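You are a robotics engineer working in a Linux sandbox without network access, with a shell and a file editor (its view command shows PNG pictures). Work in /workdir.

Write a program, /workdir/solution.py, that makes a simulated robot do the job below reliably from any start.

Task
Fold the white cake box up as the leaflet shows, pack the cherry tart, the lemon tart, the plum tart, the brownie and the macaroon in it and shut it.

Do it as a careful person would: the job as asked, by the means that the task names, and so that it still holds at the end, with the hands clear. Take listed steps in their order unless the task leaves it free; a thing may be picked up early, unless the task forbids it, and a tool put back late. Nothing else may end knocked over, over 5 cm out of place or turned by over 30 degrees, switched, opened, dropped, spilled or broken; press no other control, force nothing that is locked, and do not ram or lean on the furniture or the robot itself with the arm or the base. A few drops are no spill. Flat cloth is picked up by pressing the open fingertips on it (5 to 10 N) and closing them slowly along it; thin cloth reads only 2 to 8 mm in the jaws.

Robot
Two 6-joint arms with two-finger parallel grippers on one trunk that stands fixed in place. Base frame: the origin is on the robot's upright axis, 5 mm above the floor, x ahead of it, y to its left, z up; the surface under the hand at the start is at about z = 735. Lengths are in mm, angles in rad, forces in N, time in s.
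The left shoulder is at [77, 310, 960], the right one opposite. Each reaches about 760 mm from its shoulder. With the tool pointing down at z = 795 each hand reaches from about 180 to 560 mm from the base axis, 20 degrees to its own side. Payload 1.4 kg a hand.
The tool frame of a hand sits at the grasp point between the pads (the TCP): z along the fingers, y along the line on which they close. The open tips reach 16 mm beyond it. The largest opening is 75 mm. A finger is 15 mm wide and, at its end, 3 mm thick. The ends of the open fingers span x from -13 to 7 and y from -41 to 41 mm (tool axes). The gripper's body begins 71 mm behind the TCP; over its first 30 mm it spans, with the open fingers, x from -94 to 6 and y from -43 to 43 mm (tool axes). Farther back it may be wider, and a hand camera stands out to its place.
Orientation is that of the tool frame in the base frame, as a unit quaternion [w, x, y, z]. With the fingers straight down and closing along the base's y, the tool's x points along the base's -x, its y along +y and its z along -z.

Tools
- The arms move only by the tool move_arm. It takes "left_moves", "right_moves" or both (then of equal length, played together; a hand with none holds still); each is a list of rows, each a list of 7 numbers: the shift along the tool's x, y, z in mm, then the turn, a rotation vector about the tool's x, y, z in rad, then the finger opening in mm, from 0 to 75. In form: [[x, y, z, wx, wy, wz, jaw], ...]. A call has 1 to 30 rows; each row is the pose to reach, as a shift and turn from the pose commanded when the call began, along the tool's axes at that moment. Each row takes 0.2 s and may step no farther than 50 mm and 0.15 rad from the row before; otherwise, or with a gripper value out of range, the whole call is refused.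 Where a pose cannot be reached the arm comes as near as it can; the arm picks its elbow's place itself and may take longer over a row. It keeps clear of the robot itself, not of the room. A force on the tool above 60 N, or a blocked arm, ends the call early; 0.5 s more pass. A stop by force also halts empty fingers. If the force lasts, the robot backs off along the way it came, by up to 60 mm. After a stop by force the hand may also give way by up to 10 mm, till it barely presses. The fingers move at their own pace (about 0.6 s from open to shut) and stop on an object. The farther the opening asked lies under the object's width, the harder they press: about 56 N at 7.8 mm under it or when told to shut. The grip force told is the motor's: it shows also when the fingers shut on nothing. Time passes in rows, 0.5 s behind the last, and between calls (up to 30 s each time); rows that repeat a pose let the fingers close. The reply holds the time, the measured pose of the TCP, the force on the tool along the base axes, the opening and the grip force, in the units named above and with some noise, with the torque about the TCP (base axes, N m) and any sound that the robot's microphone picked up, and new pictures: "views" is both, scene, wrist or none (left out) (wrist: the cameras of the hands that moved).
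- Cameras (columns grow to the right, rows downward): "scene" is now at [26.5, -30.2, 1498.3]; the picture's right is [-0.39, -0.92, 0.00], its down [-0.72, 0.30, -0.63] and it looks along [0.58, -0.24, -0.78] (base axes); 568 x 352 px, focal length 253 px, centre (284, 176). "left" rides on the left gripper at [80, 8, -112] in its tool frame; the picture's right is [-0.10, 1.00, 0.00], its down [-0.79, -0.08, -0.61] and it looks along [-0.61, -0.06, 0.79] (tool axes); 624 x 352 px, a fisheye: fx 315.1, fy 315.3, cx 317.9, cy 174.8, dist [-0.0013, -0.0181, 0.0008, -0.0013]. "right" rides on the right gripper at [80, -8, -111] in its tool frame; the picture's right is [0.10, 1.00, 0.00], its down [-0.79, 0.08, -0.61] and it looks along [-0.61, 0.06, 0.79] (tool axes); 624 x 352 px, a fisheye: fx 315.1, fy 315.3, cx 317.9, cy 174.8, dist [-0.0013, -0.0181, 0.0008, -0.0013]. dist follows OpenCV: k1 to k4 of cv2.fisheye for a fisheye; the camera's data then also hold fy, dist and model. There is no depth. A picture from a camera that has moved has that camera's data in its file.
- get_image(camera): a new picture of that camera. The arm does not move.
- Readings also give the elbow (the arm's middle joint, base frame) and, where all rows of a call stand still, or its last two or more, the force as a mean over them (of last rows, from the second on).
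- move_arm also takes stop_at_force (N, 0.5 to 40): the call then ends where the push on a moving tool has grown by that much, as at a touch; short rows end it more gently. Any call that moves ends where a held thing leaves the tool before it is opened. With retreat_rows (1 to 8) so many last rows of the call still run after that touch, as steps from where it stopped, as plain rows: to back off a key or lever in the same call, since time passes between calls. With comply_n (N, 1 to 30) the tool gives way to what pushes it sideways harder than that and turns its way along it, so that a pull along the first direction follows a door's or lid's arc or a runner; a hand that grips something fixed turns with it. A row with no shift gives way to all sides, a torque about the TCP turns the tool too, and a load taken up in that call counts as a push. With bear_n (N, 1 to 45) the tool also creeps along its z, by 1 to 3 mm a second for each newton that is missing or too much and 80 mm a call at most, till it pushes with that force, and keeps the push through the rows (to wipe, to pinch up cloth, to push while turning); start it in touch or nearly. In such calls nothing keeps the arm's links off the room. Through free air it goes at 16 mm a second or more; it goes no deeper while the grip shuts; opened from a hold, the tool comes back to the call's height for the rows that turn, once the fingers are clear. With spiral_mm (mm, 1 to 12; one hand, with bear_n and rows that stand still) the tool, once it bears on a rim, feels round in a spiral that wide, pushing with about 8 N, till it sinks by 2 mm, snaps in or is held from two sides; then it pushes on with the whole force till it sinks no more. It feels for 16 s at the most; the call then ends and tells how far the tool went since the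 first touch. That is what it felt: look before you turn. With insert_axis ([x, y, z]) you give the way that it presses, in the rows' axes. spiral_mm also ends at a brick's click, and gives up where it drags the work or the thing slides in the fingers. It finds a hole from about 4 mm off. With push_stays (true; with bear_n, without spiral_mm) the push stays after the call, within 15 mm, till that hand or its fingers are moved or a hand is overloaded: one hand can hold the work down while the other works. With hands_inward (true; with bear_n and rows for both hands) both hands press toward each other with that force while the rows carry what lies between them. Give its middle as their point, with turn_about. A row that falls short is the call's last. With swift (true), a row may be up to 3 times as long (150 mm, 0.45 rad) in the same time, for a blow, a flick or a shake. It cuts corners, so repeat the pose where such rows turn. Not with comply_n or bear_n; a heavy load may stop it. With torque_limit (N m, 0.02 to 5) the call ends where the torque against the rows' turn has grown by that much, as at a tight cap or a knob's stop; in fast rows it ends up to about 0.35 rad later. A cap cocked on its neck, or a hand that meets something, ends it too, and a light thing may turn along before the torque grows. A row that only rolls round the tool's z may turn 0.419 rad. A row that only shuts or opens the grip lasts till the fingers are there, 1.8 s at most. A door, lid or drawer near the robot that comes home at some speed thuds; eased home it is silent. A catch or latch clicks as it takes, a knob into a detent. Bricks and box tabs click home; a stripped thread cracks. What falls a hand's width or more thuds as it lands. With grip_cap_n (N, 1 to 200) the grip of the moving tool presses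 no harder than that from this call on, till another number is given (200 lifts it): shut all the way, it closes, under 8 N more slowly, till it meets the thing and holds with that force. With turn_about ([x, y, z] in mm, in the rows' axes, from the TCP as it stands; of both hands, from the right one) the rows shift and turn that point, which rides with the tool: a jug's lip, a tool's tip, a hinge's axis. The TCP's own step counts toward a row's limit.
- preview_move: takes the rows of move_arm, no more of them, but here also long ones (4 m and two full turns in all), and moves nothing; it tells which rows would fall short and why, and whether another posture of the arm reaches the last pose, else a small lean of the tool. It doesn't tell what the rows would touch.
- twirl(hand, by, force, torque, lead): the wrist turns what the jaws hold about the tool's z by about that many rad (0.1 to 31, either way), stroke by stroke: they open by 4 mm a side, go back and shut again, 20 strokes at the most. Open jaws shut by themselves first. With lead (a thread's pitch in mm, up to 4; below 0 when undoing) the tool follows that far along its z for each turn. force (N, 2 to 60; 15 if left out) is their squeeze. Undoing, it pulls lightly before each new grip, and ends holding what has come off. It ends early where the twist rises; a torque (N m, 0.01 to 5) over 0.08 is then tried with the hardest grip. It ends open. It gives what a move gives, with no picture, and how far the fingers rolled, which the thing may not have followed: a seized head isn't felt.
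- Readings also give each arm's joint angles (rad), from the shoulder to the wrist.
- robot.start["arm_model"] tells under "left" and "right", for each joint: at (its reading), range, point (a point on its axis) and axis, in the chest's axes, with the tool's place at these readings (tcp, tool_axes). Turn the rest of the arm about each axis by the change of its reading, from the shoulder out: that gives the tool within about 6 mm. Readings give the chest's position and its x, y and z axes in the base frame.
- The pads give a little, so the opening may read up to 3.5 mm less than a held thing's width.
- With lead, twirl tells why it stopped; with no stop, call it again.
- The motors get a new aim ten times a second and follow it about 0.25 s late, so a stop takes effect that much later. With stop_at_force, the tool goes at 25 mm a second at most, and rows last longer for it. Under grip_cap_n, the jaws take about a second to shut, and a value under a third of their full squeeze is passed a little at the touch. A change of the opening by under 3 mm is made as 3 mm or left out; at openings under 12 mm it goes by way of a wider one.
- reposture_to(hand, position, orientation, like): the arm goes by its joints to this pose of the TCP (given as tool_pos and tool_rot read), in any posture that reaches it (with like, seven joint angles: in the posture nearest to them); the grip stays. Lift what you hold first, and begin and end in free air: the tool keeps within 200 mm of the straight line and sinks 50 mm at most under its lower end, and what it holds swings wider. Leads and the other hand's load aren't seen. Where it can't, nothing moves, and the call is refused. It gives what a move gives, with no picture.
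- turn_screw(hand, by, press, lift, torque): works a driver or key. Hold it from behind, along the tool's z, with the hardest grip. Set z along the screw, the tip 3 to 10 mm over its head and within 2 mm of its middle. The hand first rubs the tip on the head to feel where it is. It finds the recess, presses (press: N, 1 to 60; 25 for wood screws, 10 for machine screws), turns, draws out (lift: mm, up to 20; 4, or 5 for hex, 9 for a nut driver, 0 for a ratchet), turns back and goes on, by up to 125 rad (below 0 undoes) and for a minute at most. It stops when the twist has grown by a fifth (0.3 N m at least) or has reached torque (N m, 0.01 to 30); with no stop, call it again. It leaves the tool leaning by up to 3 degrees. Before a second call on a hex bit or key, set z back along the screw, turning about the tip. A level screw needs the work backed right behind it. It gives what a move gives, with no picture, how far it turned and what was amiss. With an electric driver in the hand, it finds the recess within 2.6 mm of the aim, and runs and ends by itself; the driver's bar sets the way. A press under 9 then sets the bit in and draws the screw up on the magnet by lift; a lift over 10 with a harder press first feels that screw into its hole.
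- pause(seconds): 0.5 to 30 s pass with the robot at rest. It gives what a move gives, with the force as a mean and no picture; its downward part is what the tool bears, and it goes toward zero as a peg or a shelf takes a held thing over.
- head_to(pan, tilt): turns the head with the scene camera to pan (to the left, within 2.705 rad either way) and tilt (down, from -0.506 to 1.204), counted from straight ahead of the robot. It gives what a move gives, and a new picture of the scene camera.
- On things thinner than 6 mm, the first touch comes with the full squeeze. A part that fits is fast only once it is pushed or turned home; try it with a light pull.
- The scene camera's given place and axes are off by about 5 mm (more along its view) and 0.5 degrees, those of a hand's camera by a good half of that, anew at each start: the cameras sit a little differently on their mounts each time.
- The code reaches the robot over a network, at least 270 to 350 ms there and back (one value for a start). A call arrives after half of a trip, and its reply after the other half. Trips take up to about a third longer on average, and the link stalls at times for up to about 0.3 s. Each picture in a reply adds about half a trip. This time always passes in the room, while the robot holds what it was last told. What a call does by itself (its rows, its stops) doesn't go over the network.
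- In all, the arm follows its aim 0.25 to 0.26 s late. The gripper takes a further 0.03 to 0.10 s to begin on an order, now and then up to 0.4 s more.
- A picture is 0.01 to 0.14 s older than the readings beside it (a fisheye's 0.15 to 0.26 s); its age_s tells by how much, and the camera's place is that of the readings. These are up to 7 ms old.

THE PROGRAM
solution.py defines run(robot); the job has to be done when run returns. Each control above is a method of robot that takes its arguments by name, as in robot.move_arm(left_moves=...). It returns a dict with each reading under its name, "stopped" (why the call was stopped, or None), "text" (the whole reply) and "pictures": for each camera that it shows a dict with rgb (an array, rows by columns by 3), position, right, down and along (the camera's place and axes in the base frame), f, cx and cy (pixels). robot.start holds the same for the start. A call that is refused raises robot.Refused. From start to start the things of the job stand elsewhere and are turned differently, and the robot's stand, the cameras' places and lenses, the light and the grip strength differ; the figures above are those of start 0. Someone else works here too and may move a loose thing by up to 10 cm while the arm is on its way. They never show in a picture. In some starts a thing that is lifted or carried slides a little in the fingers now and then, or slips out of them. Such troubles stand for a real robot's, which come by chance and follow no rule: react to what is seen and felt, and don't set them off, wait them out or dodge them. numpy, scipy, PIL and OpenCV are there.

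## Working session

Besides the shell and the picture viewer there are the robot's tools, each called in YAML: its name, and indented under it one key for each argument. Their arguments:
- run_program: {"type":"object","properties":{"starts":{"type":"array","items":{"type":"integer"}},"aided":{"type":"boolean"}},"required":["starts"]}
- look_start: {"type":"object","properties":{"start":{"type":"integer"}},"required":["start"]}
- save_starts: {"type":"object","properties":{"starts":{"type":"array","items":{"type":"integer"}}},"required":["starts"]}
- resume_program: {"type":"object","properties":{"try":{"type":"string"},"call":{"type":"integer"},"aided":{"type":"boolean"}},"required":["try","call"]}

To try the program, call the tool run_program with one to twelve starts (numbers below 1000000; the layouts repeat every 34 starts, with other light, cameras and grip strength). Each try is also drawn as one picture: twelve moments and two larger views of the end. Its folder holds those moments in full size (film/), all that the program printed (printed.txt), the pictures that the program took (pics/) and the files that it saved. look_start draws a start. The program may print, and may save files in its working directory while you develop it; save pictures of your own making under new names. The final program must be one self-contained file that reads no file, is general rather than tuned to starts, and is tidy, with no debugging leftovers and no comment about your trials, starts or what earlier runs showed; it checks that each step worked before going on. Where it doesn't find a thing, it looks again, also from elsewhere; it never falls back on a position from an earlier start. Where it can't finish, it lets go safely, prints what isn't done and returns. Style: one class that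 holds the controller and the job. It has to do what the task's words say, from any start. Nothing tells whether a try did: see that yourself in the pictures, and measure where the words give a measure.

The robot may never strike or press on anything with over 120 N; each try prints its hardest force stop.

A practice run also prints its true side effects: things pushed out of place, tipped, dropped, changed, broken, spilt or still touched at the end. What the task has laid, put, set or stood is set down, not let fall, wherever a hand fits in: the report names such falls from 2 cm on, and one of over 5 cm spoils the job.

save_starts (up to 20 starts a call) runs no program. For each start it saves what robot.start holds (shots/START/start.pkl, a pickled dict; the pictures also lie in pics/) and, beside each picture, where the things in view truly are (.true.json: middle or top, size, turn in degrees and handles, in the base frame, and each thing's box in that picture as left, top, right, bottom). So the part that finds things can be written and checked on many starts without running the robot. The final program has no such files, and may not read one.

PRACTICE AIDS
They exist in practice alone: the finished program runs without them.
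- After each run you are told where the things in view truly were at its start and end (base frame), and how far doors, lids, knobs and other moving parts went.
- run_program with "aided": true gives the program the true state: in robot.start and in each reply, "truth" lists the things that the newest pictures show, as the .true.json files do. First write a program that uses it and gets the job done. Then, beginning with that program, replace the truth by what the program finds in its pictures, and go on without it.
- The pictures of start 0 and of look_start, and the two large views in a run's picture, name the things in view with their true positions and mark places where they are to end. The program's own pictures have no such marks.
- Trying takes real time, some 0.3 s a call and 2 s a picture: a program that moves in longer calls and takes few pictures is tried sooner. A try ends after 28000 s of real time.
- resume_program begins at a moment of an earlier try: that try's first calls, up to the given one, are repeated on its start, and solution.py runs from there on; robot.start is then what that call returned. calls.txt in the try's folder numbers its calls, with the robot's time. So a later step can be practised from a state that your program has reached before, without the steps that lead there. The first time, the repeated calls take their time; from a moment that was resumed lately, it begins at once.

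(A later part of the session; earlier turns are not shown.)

```bash
cd /workdir/dev; ls -la e_dent.py e_grip.py; cat e_dent.py; for n in 149 150 151 152 153 154 156 157 158; do d=$(ls -d ../runs/${n}_*); echo "== $d $(wc -l < $d/notes.txt) $(wc -l < $d/printed.txt)"; done
```

```text
-rw-r--r-- 1 agent agent  531 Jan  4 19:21 e_dent.py
-rw-r--r-- 1 agent agent 1469 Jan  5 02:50 e_grip.py
def exp(s):
    hand,start,end=s.take('brownie')
    at=partial(s.gripping,start)
    def say(t): s.say(t,s.reading[hand+'_gripper_width'],s.reading[hand+'_grasp_force'])
    say('take')
    for cap in (2.5,1,1.5,2.5,5,20,2.5):
        s.move(**{hand:[at(0,56)]},hold=5,grip=cap)
        s.move(**{hand:[at(0,0)]},hold=4,grip=cap); say(f'cap {cap}')
        for i in range(3):
            s.move(**{hand:[at(0,0)]},hold=1); say('')
    r=s.move(**{hand:[at(0,56)]*6+[at(50,70)]},hold=2,views='wrist')
    s.say(s.truth['brownie'])
== ../runs/149_start110 17 0
== ../runs/150_start105 23 0
== ../runs/151_start108 2 0
== ../runs/152_start100 3 0
== ../runs/153_start105 20 0
== ../runs/154_start108 8 0
== ../runs/156_start50 7 0
== ../runs/157_start50 11 0
== ../runs/158_start50 12 0
```

```bash
cd /workdir/dev; cat e_grip.py; cat > gs.py <<'EOF'
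"""grip sequences: per pastry the (command,width/force) after each closing call"""
from logs import *
import re
for run in sum((runs(p) for p in sys.argv[2:]),[]):
    L=load(run); notes=open(f'/workdir/runs/{run}/notes.txt').read()
    starts=[(int(a),k) for a,k in re.findall(r'(\d+) PACK THE (\w+)',notes)]
    out={}
    for name,r,e in L:
        if not e: continue
        a=e.get('args') or {}
        ks=[k for n,k in starts if n<=e['n']]
        if not ks or ks[-1][0].lower() not in sys.argv[1]: continue
        for h in ('left','right'):
            m=a.get(h+'_moves')
            if m and m[-1][6]<46 and r[h+'_gripper_width']>15 and (r[h+'_grasp_force']>.25):
                out.setdefault(ks[-1][0],[]).append(f"{m[-1][6]:.1f}:{r[h+'_gripper_width']}/{r[h+'_grasp_force']}{'!' if r['stopped'] else ''}")
    for k,v in out.items(): print(run[9:],k,*v[:24])
EOF
python - <<'EOF'
import sys; sys.path.insert(0,'/workdir/dev')
from logs import *
L=load('169_start145'); print(L[261][0] if len(str(L[261][0]))<300 else str(L[261][0])[:300], L[261][2].keys()); print(L[261][1]['text'][:900])
EOF
```

```text
def jaws(s,h,seq,cap=2.5):
    s.goal[h]=s.goal[h]._replace(jaw=float(seq[-1]))
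    r=s.call('move_arm',grip_cap_n=cap,**{h+'_moves':[[0.]*6+[float(j)] for j in seq]})
    return f"{r[h+'_gripper_width']:.0f}:{r[h+'_grasp_force']:.0f}"+'*'*bool(r['stopped'])
def exp(s):
    s.survey(); s.draw_board()
    s.berth=lambda hand: np.r_[400,60*(1 if hand=='left' else -1),s.x[2]+50]
    done=[]
    def set_jaws(h,jaw,rows):
        if kind in done: return
        done.append(kind); W=PASTRIES[kind].width; top=W+.5
        out=[]
        for i in range(8):
            for j in np.arange(top,W-14,-.8):
                jaws(s,h,[j+4.5]*2); a=jaws(s,h,[j]*4)
                if s.reading[h+'_grasp_force']>.7: break
            top=j+.8
            out.append(a+'>'+jaws(s,h,[0])+'>'+jaws(s,h,[0]*5)); jaws(s,h,[W+6]*4)
        s.say('@',kind[:4],'A',*out); out=[]
        for i in range(8):
            jaws(s,h,[W+7]*4); seq=list(np.repeat(np.arange(W+3.9-i*.4,W-16,-3.1),3))
            out.append(jaws(s,h,seq))
        s.say('@',kind[:4],'B',*out); out=[]
        for i in range(3):
            jaws(s,h,[W+7]*4)
            out.append('>'.join(jaws(s,h,[j]) for j in np.arange(W+1-i,W-12,-3.1)))
        s.say('@',kind[:4],'C',*out); out=[]
    s.set_jaws=set_jaws; s.holds=lambda *a: True
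    for kind in ('cherry tart','macaroon'):
        try:
            h,start,end=s.take(kind)
            s.set_down(h,kind,start)
        except Trouble as t: s.failed('x',t)
move_arm dict_keys(['pre', 'n', 'args', 'tag'])
t: 1123.4
left_tool_pos: [605.6, 119.4, 781.8]
left_tool_rot: [0.294, 0.145, 0.943, -0.054]
left_ft_force: [-1.4, -0.8, 0.0]
left_mean force: [-2.26, 0.46, 1.15]
left_moment: [-0.02, -0.04, -0.04]
left_gripper_width: 36.0
left_grasp_force: 0.9
left_joint angles: [0.316, 0.998, 0.0, 1.216, 0.321, 1.56, 0.014]
left_elbow: [290.0, 225.0, 1102.9]
right_tool_pos: [229.3, -468.0, 1008.8]
right_tool_rot: [-0.041, 0.031, 0.998, 0.026]
right_ft_force: [0.2, -0.3, 0.3]
right_mean force: [2.21, -0.8, 0.76]
right_moment: [-0.02, -0.03, -0.02]
right_gripper_width: 74.9
right_grasp_force: 0.1
right_joint angles: [-0.67, 0.094, 0.0, 1.632, 1.511, 1.578, -0.609]
right_elbow: [94.9, -327.8, 1223.1]
left joints allow a turn about the tool's z of: [2.094, -2.094]
chest position: [0.2, 0.1, 960.3]
chest axes: [[1.0, 0.0, 0.0], [0.0, 1.0, 0.0], [0.0, 0.0, 1.0]]
head pan, tilt: [-0.15, 1.0]
stops so far: 1, t
```

```bash
cd /workdir/dev; python gs.py cb '148*' | cut -c1-330 | head -24; echo; for n in 136 137 138 139 140 141 142 143 144 145 146 147; do for d in ../runs/${n}_*; do grep -h "@" $d/notes.txt | head -3 | cut -c1-260 | sed "s/^/$(basename $d) /"; done; done | head -30
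```

```text
100 C 43.2:41.4/4.1! 43.2:42.9/2.2 40.1:42.9/2.0 37.0:42.9/2.6 37.0:42.9/2.3 37.0:42.9/1.9
100 B 40.3:38.9/0.5 37.2:35.1/1.8 34.1:35.5/1.5 31.0:35.5/2.2 31.0:35.5/1.1 31.0:35.5/1.9
102 C 43.2:43.2/1.7! 43.2:42.9/0.7 40.1:40.6/1.8 37.0:40.6/1.9
103 C 43.2:41.3/2.6! 43.2:41.3/1.7 40.1:40.6/0.6! 40.1:40.6/0.6 37.0:35.5/2.4! 37.0:35.5/1.8 33.9:35.5/1.5 30.8:35.5/2.3 30.8:35.5/2.0 30.8:35.5/2.0
103 B 40.3:39.0/1.0 37.2:37.4/0.3 34.1:33.9/0.7 31.0:29.6/1.8! 31.0:29.6/1.8 27.9:29.6/1.9 24.8:29.6/1.9 24.8:29.6/1.8 24.8:29.6/2.9
104 C 43.2:40.3/0.9! 40.1:39.6/0.6! 40.1:39.6/0.8 37.0:36.0/2.6! 37.0:36.1/2.8 33.9:36.1/2.5 30.8:36.1/2.5 30.8:36.1/3.0 30.8:36.1/2.9
104 B 40.3:39.3/1.6 37.2:35.6/2.0 34.1:34.8/1.6 31.0:31.3/3.4 27.9:31.3/3.5 24.8:31.3/4.3 24.8:31.3/4.1 24.8:31.3/4.9
106 C 40.1:37.2/2.1! 40.1:39.8/0.9 37.0:37.0/1.4 33.9:33.6/0.5! 33.9:33.6/0.7 30.8:29.0/3.1! 30.8:29.3/2.2 27.7:29.3/2.0 24.6:29.3/2.3 24.6:29.3/2.2 24.6:29.3/2.1
106 B 40.3:40.1/0.4 37.2:37.7/1.7 34.1:33.1/5.4! 34.1:33.1/5.2 31.0:33.1/6.0 27.9:33.1/6.3 27.9:33.1/5.7 27.9:33.1/5.6
109 C 43.2:43.0/1.4! 43.2:43.2/2.4 40.1:43.2/1.6 37.0:43.2/2.1 37.0:43.2/1.6 37.0:43.2/1.7
109 B 37.2:36.3/3.0 34.1:36.3/3.2 31.0:36.3/3.4 31.0:36.3/2.8 31.0:36.3/3.0
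110 C 43.2:41.2/1.1 40.1:38.0/3.0! 40.1:39.4/0.8 37.0:40.0/1.8 33.9:40.0/1.8 33.9:40.0/1.6 33.9:40.0/1.9
110 B 40.3:39.3/0.9 37.2:37.6/2.1! 37.2:37.6/3.0 34.1:37.6/2.5 34.1:37.6/2.3 34.1:37.6/2.8
111 C 43.2:43.2/0.3! 43.2:43.2/0.9 40.1:40.2/11.7! 40.1:40.5/1.8! 40.1:40.5/1.4 37.0:40.5/2.4 37.0:40.5/2.5 37.0:40.5/1.8
111 B 40.3:38.1/0.9 37.2:37.3/0.6! 37.2:37.3/0.7 34.1:33.5/1.2 31.0:24.0/13.0! 27.9:28.1/1.3 24.8:23.5/4.6! 24.8:23.5/5.0 21.7:23.5/4.5 18.6:23.5/4.9 18.6:23.8/4.3 18.6:23.8/3.7

136_start20  22 @ cher l 25 [408.0, 350.0, 768.0] 47-0.1:0.1 46+0.2:0.0 45+0.2:1.5 44-0.8:5.0* -> 43.2 4.7 [407.0, 351.0, 822.0] 0
136_start20  37 @ lemo l 25 [430.0, 273.0, 768.0] 47+0.2:0.0 46+0.2:0.0 45+0.2:0.3 44-1.1:4.0* -> 42.9 4.5 [431.0, 273.0, 818.0] 0
136_start20  54 @ plum l 25 [453.0, 196.0, 768.0] 47-0.1:0.0 46-0.1:0.3 45+0.2:0.5 44-2.1:7.4* -> 44.9 0.0 [452.0, 196.0, 768.0] 0
136_start22  28 @ cher l 25 [435.0, 278.0, 761.0] 47-0.1:0.0 46+0.0:0.1 45+0.0:0.1 44+0.1:0.3* 43-1.8:0.5* 42-1.3:0.8* 41-6.2:17.3 -> 40.7 0.1 [435.0, 279.0, 761.0] 0
136_start22  57 @ lemo l 25 [358.0, 302.0, 761.0] 47-0.5:0.0 46-0.2:0.4 45-0.2:0.3 44-0.1:0.3* 43-0.1:0.0* 42+0.0:0.2* 41-0.1:0.0* 40-0.3:0.1* 39-0.8:0.8* 38-1.7:1.7* -> 36.3 1.1 [356.0, 305.0, 805.0] 0
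136_start22  84 @ plum l 25 [282.0, 326.0, 761.0] 47+0.3:0.1 46+0.4:0.1 45+1.0:0.1 44-0.1:0.3* 43-0.1:0.9* 42+0.0:0.6* 41-1.7:1.2* 40-1.4:1.1* 39-1.2:1.4* 38-1.7:2.0* -> 37.8 0.0 [285.0, 326.0, 761.0] 0
136_start28  34 @ cher l 25 [314.0, 300.0, 771.0] 47+0.1:0.1 46+0.2:0.5 45-2.2:1.0 44+0.0:0.7* 43+0.1:0.8* 42-1.7:0.6 41-0.7:1.1* 40-2.2:1.7* 39-1.8:0.9* 38-2.0:2.0* -> 37.5 0.0 [314.0, 303.0, 771.0] 0
136_start28  63 @ lemo l 25 [390.0, 276.0, 771.0] 47-0.5:0.0 46-0.4:0.3 45-0.4:0.8 44-0.3:0.4* 43-0.2:0.2* 42-0.1:0.6* 41-1.9:0.7* 40-1.6:0.6* 39+0.1:0.0* 38-2.4:5.9* -> 38.1 0.9 [389.0, 279.0, 813.0] 1
136_start28  92 @ plum l 25 [466.0, 251.0, 771.0] 47+0.1:0.0 46+0.2:0.1 45+0.3:0.0 44+1.0:0.2 43-1.1:0.4* 42+0.2:1.1* 41-0.1:0.1* 40-1.6:1.1* 39-1.5:0.6* 38-2.0:0.7* -> 38.4 0.1 [461.0, 253.0, 771.0] 0
136_start67  40 @ cher l 52 [700.0, 99.0, 761.0] 47+0.0:0.0 46+0.0:0.1 45+0.1:0.1 44+0.1:0.6* 43-1.8:2.2* 42-1.7:2.4* 41-1.1:1.8* 40-1.4:2.8* 39-1.4:4.4* -> 37.6 5.5 [700.0, 99.0, 813.0] 1
136_start67  69 @ lemo l 35 [622.0, 82.0, 761.0] 47-0.4:0.1 46-0.2:0.1 45-0.1:0.8 44+0.1:0.4* 43+0.3:1.0 42+0.0:0.2* 41+0.2:0.0* 40-1.1:1.5* 39+0.1:1.3 38-0.4:0.1* -> 37.8 0.6 [617.0, 79.0, 803.0] 1
136_start67  94 @ plum l 25 [544.0, 64.0, 761.0] 47-0.2:0.0 46-0.2:0.3 45-0.1:0.0 44+0.1:0.7* 43+0.3:0.9 42-1.9:2.7* 41-1.3:2.9* 40-0.7:3.4* -> 39.3 3.2 [536.0, 60.0, 805.0] 1
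137_start11  28 @ cher 1 24 41:4.1>41:2.9 44:0.9>44:1.2 43:0.7 43:1.1 43:1.1 44:0.9 [3.2, 2.6]
137_start11  42 @ cher 1 5 44:8.7>42:1.0 44:0.7>44:0.4 40:2.2 40:3.0 44:0.5 39:3.1 [1.3, 1.4]
137_start11  56 @ cher 2.5 24 43:9.1>40:2.8 42:12.4>40:2.2 42:1.9 40:2.8 40:2.6 40:2.7 [2.6, 2.8]
137_start20  27 @ cher 1 24 44:3.4>44:3.8 45:1.6>45:2.0 44:3.8 43:5.8 43:5.2 44:3.8 [2.6, 2.6]
137_start20  41 @ cher 1 5 45:1.1>45:1.8 45:0.7>45:1.2 46:0.6 46:0.6 44:2.6 45:1.0 [1.4, 1.4]
137_start20  55 @ cher 2.5 24 44:4.0>44:3.8 44:3.0>44:2.9 44:3.6 42:5.5 44:3.8 44:3.7 [2.6, 2.8]
137_start67  36 @ cher 1 24 43:0.5>43:1.1 42:3.9>42:1.5 43:1.2 43:0.5 43:1.2 42:1.9 [2.9, 2.7]
137_start67  50 @ cher 1 5 43:2.6>43:1.4 45:0.1>35:21.2 35:3.2 39:0.9 38:0.9 39:0.4 [1.3, 1.5]
137_start67  64 @ cher 2.5 24 38:1.7>34:4.8 37:6.1>36:2.1 36:2.8 36:1.6 36:2.3 37:2.2 [3.3, 3.2]
147_start11  72 @ cher A 43:1>39:4>39:4 43:1>42:2>42:2 43:1>41:6>40:3 43:1*>38:5>38:4 44:1>39:4>39:4 43:1>39:4>39:4 41:3*>40:2>40:2 45:1*>40:2>40:3
147_start11  88 @ cher B 42:2 41:2 39:4 38:4 38:4 39:3 40:2 37:4
147_start11 104 @ cher C 47:0>44:0>41:1*>37:4*>37:4 47:0>44:0>40:2*>36:4* 43:0>42:1>40:10>39:2
147_start20  68 @ cher A 45:2>45:2>45:2 46:1>45:2>45:2 45:1>42:5>42:7 45:1>41:12>42:6 46:1>43:6>43:5 45:2>45:1>45:1 45:2>41:7>42:7 45:2>45:1>45:2
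147_start20  84 @ cher B 45:3 44:0* 44:3 45:2 44:3 45:2 44:3 45:2
147_start20 100 @ cher C 48:0>45:1>45:2>45:2>45:2 47:0>44:3>44:2>44:2 45:2>45:3>45:2>45:2
147_start67  88 @ cher A 43:1>39:3>39:3 42:1>38:4>38:4 43:1>38:4>38:4 38:6*>37:3>37:3 40:1>36:3>36:4 40:1>35:6>35:6 38:2*>38:2>38:3 40:1>36:9>32:7
147_start67 104 @ cher B 35:3 33:5 37:1* 34:5 36:3 36:3 36:3 36:2*
147_start67 120 @ cher C 47:0>44:0>41:0>37:2*>35:3* 44:0>41:0>40:0>36:2* 44:0>41:0>38:1>36:1
```

```bash
cd /workdir/dev; python - <<'EOF'
import sys; sys.path.insert(0,'/workdir/dev')
from logs import *
for run,kind in (('169_start140','brownie'),('169_start134','brownie'),('169_start141','cherry tart'),('168_start138','lemon tart')):
    L=load(run); last=None
    for name,r,e in L:
        for t in r.get('truth') or []:
            if t.get('name')==kind or t.get('what')==kind:
                d={k:v for k,v in t.items() if k not in('box','boxes','centre','yaw','name','picture_box','foot_top_z','in_picture')}
                key=str({k:v for k,v in d.items() if k in('size',)})+str(sorted(d))
                if key!=last: print(run,e and e['n'],str(t)[:420])
                last=key
EOF
```

```text
169_start140 None {'name': 'brownie', 'centre': [481.0, 288.0, 764.0], 'size': [40.0, 40.0, 24.0], 'yaw': -175.0, 'tilt': 0, 'foot_top_z': [752.0, 776.0]}
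169_start134 None {'name': 'brownie', 'centre': [470.0, 187.0, 768.0], 'size': [40.0, 40.0, 24.0], 'yaw': 16.0, 'tilt': 0, 'foot_top_z': [756.0, 780.0]}
169_start141 None {'name': 'cherry tart', 'centre': [368.0, 200.0, 773.0], 'size': [46.0, 46.0, 22.0], 'yaw': 180.0, 'tilt': 0, 'foot_top_z': [762.0, 783.0]}
168_start138 None {'name': 'lemon tart', 'centre': [503.0, 226.0, 768.0], 'size': [46.0, 46.0, 22.0], 'yaw': 114.0, 'tilt': 0, 'foot_top_z': [757.0, 779.0]}
```

```bash
cd /workdir/dev; python gs.py b '169_start134' '169_start140' | cut -c1-300; python gs.py clp '168_start130' '168_start138' '169_start141' '169_start145' '159_start119'| cut -c1-200; ./nt.sh 169_134 265 282 | cut -c1-120; ./nt.sh 169_140 300 312 | cut -c1-120
```

```text
134 B 31.6:31.2/0.6 31.6:31.5/1.7 31.6:31.5/2.5
140 B 31.0:32.6/1.9 31.0:32.6/1.7 31.0:32.6/2.1
130 C 32.0:34.7/4.2 32.0:34.7/4.0 32.0:34.7/3.7
130 L 32.0:34.7/3.8 32.0:34.7/4.1 32.0:34.7/3.6
130 P 32.0:35.9/3.0 32.0:32.8/4.3 32.0:32.8/4.1
138 C 32.0:42.5/1.6 32.0:42.5/1.8 32.0:42.5/2.0
138 L 32.0:34.4/6.5 32.0:35.0/7.4 32.0:35.0/6.8
138 P 32.0:42.5/1.5 32.0:42.5/1.6 32.0:42.5/1.6
141 C 36.3:34.2/4.0! 36.3:37.0/1.4 35.7:35.3/2.1! 35.7:35.3/1.8 35.7:35.3/1.8 35.7:35.3/1.6
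141 L 36.3:35.8/2.1! 36.3:35.8/2.0 36.3:35.8/1.8 36.3:35.8/1.7
141 P 36.3:33.9/3.4! 36.3:36.4/0.7
145 C 36.3:36.0/0.9! 36.3:36.0/0.9 36.3:36.0/0.3
145 L 36.3:29.6/13.8! 36.3:36.4/0.6 36.3:36.3/0.4
145 P 36.3:35.0/2.6! 36.3:35.0/2.6 36.3:35.0/2.4 36.3:35.0/2.5
119 C 0.0:33.3/4.5 0.0:33.3/4.3 0.0:33.3/4.2
119 L 0.0:33.3/4.4 0.0:33.3/4.0 0.0:33.3/3.9
119 P 0.0:35.8/2.8 0.0:35.8/2.8 0.0:35.8/2.6
267 grip 3 36.3 37.2 5.1
268 see 0.73 ERR front 86/51 ERR fearR 93/84
270 plum tart in [370. -113.] err [8. -1. -5. 0.] tilt 0
270 PACK THE BROWNIE (left (481 185 753 21 25 0 11) (374 -45 744 -45 25 0 11)) room 33 cpu 0
273 brownie at [483. 189.] err [13. 2. -11. -0.] tilt 0
274 brownie at [483. 189.] err [13. 2. -9. -0.] tilt 0
278 !! stopped in row 5 (left hand): the held thing left the tool; the commanded p set_jaws
279 grip 4 31.6 31.2 0.6
280 see 0.62 ERR front 86/51 ERR fearR 93/84
282 brownie in [374. -41.] err [13. -3. -9. 0.] tilt 0
282 PACK THE MACAROON (left (391 177 753 -15 25 0 6) (419 -77 744 0 25 0 6)) room 19 cpu 4
300 PACK THE BROWNIE (left (487 288 741 -87 35 0 11) (382 -33 738 -90 35 0 11)) room 47 cpu 0
303 brownie at [485. 281.] err [3. -6. -10. 3.] tilt 0
304 brownie at [483. 282.] err [1. -5. -10. 1.] tilt 0
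307 grip 2 31.0 32.6 1.9
310 brownie in [379. -45.] err [2. -23. -7. -1.] tilt 0
310 PACK THE MACAROON (left (573 282 747 0 25 0 6) (432 -59 738 15 25 0 6)) room 31 cpu 0
```

```bash
cd /workdir/dev; rm -f /tmp/*.png; python - <<'EOF'
import sys; sys.path.insert(0,'/workdir/dev')
from logs import *
ims=[];lab=[]
for run,ns in (('169_start134',(274,280,282)),('169_start141',(227,234,236)),('169_start142',None)):
    L=load(run); by={e['n']:r for _,r,e in L if e}
    if ns is None:
        import re
        n=int(re.search(r'(\d+)\s+grip \d+ 36.3',open(f'/workdir/runs/{run}/notes.txt').read())[1]); ns=[max(k for k in by if k<n and 'left' in by[k].get('pictures',{})),n+1,n+3]
    for n in ns:
        p=by[n]['pictures'].get('left') or by[n]['pictures'].get('right')
        ims.append(p['rgb'][110:300,210:430]); lab.append(f"{run[9:]} {n} w{by[n]['left_gripper_width']}")
sheet(ims,3,'/tmp/a.png',1.7,lab)
EOF
```

```text
(no output)
```

View /tmp/a.png

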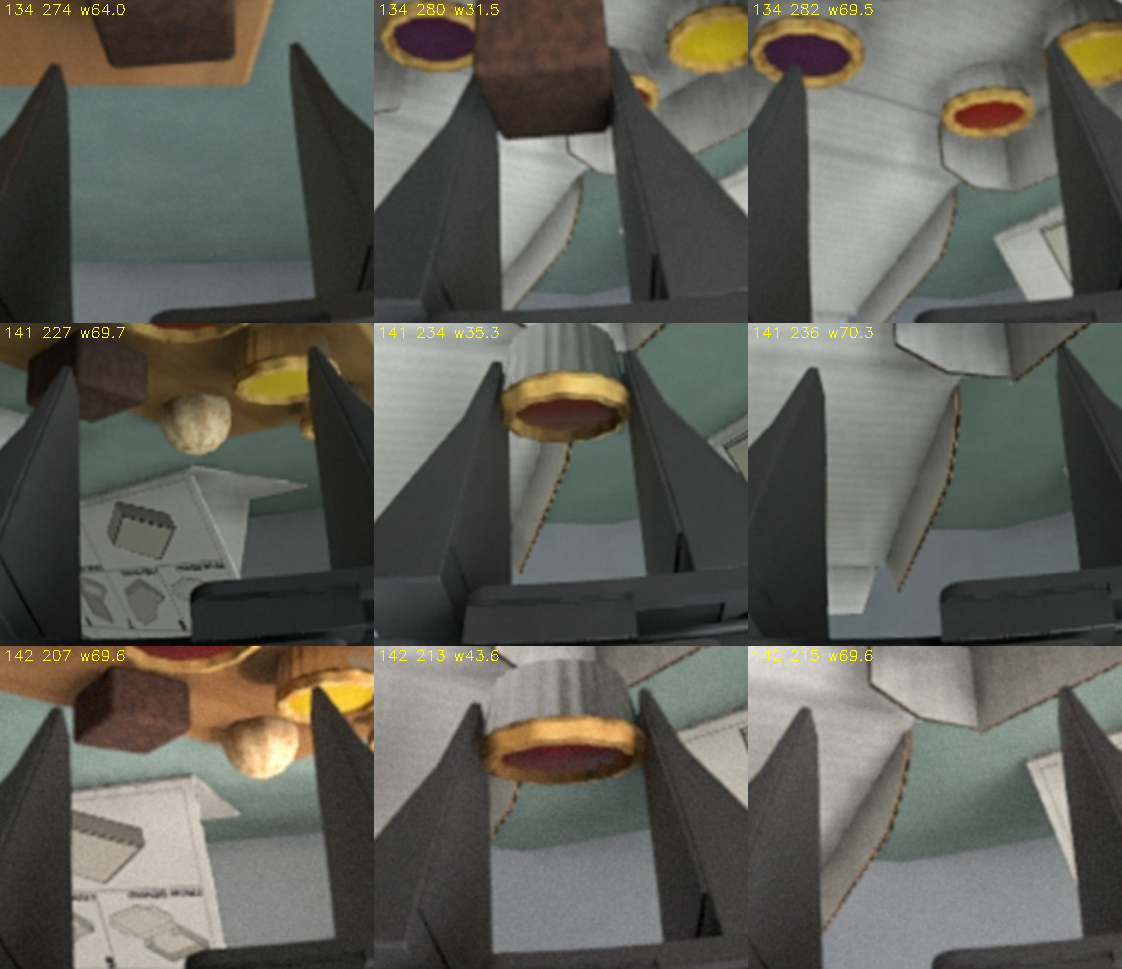

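```bash
cd /workdir/dev; python - <<'EOF'
import sys; sys.path.insert(0,'/workdir/dev')
from logs import *
from collections import Counter
for pat in ['129','130','132','133','136','137','138','139','140','141','142','143','144','145','146','147']:
    for run in runs(pat+'_*')[:3]:
        L=load(run); cap=None; c=Counter(); over=Counter()
        for name,r,e in L:
            if not e: continue
            a=e.get('args') or {}
            cap=a.get('grip_cap_n',cap)
            for h in ('left','right'):
                m=a.get(h+'_moves')
                if m and 25<r[h+'_gripper_width']<46 and r[h+'_grasp_force']>.3 and np.abs(np.array(m)[:,:3]).max()<1:
                    c[cap]+=1; over[cap]+= r[h+'_gripper_width']<m[-1][6]-1
        print(run,len(L),dict(c),dict(over))
EOF
```

```text
129_start36 60 {2.5: 10, 1: 1} {2.5: 1, 1: 0}
130_start1 20 {} {}
132_start11 45 {2.5: 11, 5: 5} {2.5: 4, 5: 0}
133_start33 10 {} {}
133_start34 14 {} {}
133_start41 10 {} {}Traceback (most recent call last):
  File "<stdin>", line 6, in <module>
  File "/workdir/dev/logs.py", line 4, in load
    def load(run): return pickle.load(open(f'/workdir/runs/{run}/log.pkl','rb'))
                          ~~~~~~~~~~~^^^^^^^^^^^^^^^^^^^^^^^^^^^^^^^^^^^^^^^^^^^
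EOFError: Ran out of input
```

```bash
cd /workdir/runs; for d in 132_* 136_* 137_* 138_* 139_* 14[0-7]_*; do [ -f $d/calls.txt ] && echo "$d $(wc -l < $d/calls.txt) $(grep -o 'grip_cap_n[^,]*' $d/calls.txt | sort | uniq -c | tr -s ' \n' ' ' | cut -c1-100) :: $(grep -c . $d/notes.txt) $(grep -h -m1 -A0 '@' $d/notes.txt | cut -c1-60)"; done | head -40; sed -n '30,33p' 136_start22/calls.txt | cut -c1-250; cat 132_start11/notes.txt | tail -18 | cut -c1-120; ls 136_start22
```

```text
132_start11 319  :: 5 
136_start20 90  :: 29  22 @ cher l 25 [408.0, 350.0, 768.0] 47-0.1:0.1 46+0.2:0.0 
136_start22 142  :: 44  28 @ cher l 25 [435.0, 278.0, 761.0] 47-0.1:0.0 46+0.0:0.1 
136_start28 134  :: 43  34 @ cher l 25 [314.0, 300.0, 771.0] 47+0.1:0.1 46+0.2:0.5 
136_start67 140  :: 46  40 @ cher l 52 [700.0, 99.0, 761.0] 47+0.0:0.0 46+0.0:0.1 4
137_start11 198  :: 28  28 @ cher 1 24 41:4.1>41:2.9 44:0.9>44:1.2 43:0.7 43:1.1 43
137_start20 197  :: 24  27 @ cher 1 24 44:3.4>44:3.8 45:1.6>45:2.0 44:3.8 43:5.8 43
137_start67 208  :: 30  36 @ cher 1 24 43:0.5>43:1.1 42:3.9>42:1.5 43:1.2 43:0.5 43
138_start50 25  :: 8 
139_start50 25  :: 9 
140_start50 25  :: 9 
141_start50 89  :: 21 
142_start50 58  :: 14 
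143_start19 104  :: 63 
143_start20 228  :: 107 
143_start26 103  :: 57 
143_start31 172  :: 81 
143_start32 116  :: 62 
143_start40 374  :: 180 
143_start43 193  :: 102 
143_start50 185  :: 87 
144_start50 143  :: 72 
145_start26 135  :: 9 
146_start26 142  :: 31 
147_start11 109  :: 21  72 @ cher A 43:1>39:4>39:4 43:1>42:2>42:2 43:1>41:6>40:3 43
147_start20 200  :: 16  68 @ cher A 45:2>45:2>45:2 46:1>45:2>45:2 45:1>42:5>42:7 45
147_start67 251  :: 29  88 @ cher A 43:1>39:3>39:3 42:1>38:4>38:4 43:1>38:4>38:4 38
30 80.1 s move_arm
31 82.7 s move_arm
32 84.3 s move_arm
33 85.6 s move_arm
288 2.5 46.0:44.9/0.0 42.0:42.0/0.0 41.2:40.3/0.3 40.4:39.4/1.4 39.6:38.9/2.6 | 39.6:38.9/2.0 up 39.6:38.9/1.7 down 39.6
299 !! stopped in row 3 (left hand): the held thing left the tool; the commanded p order
300 5 46.0:46.1/0.0 42.0:42.9/0.1 41.2:42.0/0.1 40.4:41.5/0.1 39.6:38.9/2.1 | 39.6:38.9/2.1 up 39.6:38.9/2.3 down 39.6:3
318 2.5 46.0:46.1/0.1 42.0:42.0/0.0 41.2:40.0/0.2 40.4:38.9/0.0 39.6:40.0/0.0 38.8:38.9/0.0 38.0:36.8/0.1 37.2:38.0/0.0 
319 END t 1238 cpu 1
calls.txt
film
film.png
log.pkl
notes.txt
pics
printed.txt
solution.py
```

```bash
cd /workdir/dev; cat > e_grip2.py <<'EOF'
def jaws(s,h,seq,cap):
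    s.goal[h]=s.goal[h]._replace(jaw=float(seq[-1]))
    r=s.call('move_arm',grip_cap_n=cap,**{h+'_moves':[[0.]*6+[float(j)] for j in seq]})
    t=f"{seq[-1]:.1f}{r[h+'_gripper_width']-seq[-1]:+.1f}:{r[h+'_grasp_force']:.1f}"+'*'*bool(r['stopped'])
    if r['stopped']:
        way=s.goal[h]; s.note_halt(HANDS); s.move(**{h:[way]})
    return t
def exp(s):
    s.survey(); s.draw_board()
    s.berth=lambda hand,kind: np.r_[400,60*(1 if hand=='left' else -1),s.x[2]+50]
    s.set_jaws=lambda *a: None; s.holds=lambda *a: True
    plan={'cherry tart':(200,1.,4.5),'lemon tart':(200,3.1,0),'plum tart':(8,1.,4.5),'brownie':(200,1.,4.5),'macaroon':(200,.5,4.5)}
    for kind,(cap,step,wider) in plan.items():
        try:
            h,start,end=s.take(kind); W=PASTRIES[kind].width; at=partial(s.gripping,start); home=s.goal[h]
            for i in range(3):
                out=[]; jaws(s,h,[W+5]*5,cap)
                for j in np.arange(W-step*i/3-(kind!='lemon tart'),.7*W,-step):
                    out.append(jaws(s,h,[j+wider]*2*(wider>0)+[j]*4,cap))
                    if s.reading[h+'_grasp_force']>1.5: break
                r=s.move(**{h:[at(15,j)]},speed=110,hold=4,slips=0); out.append(f"up {r[h+'_gripper_width']}:{r[h+'_grasp_force']}")
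                r=s.move(**{h:[home._replace(jaw=j)]},speed=60,hold=2,slips=0); out.append(f"{r[h+'_gripper_width']}:{r[h+'_grasp_force']}")
                s.say('@',kind[:4],*out)
            s.move(**{h:[at(0,W+12)]*6+[at(52,70)]},speed=80)
        except Trouble as t: s.say('@',kind[:4],*locals().get('out',[])); s.failed('x',t)
EOF
cd ..; dev/mk.sh dev/e_grip2.py; cat dev/mk.sh; tail -5 solution.py
```

```text
#!/bin/bash
# mk.sh [expfile] [run folder, call number to resume after]
cd /workdir; cat dev/p[0-9]*_*.py dev/dbg.py > dev/lib.py; cat dev/lib.py ${1:-dev/exp.py} > solution.py
if [ -n "$2" ]; then python3 - "$2" "$3" >> solution.py <<'P'
import sys,pickle,base64,zlib
L=pickle.load(open(sys.argv[1]+'/log.pkl','rb')); e=[e for _,_,e in L if e and e['n']==int(sys.argv[2])+1][0]
print('STATE=%r'%base64.b64encode(zlib.compress(pickle.dumps(e['pre']))))
P
fi
python3 -c "import solution"
                r=s.move(**{h:[at(15,j)]},speed=110,hold=4,slips=0); out.append(f"up {r[h+'_gripper_width']}:{r[h+'_grasp_force']}")
                r=s.move(**{h:[home._replace(jaw=j)]},speed=60,hold=2,slips=0); out.append(f"{r[h+'_gripper_width']}:{r[h+'_grasp_force']}")
                s.say('@',kind[:4],*out)
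            s.move(**{h:[at(0,W+12)]*6+[at(52,70)]},speed=80)
        except Trouble as t: s.say('@',kind[:4],*locals().get('out',[])); s.failed('x',t)
```

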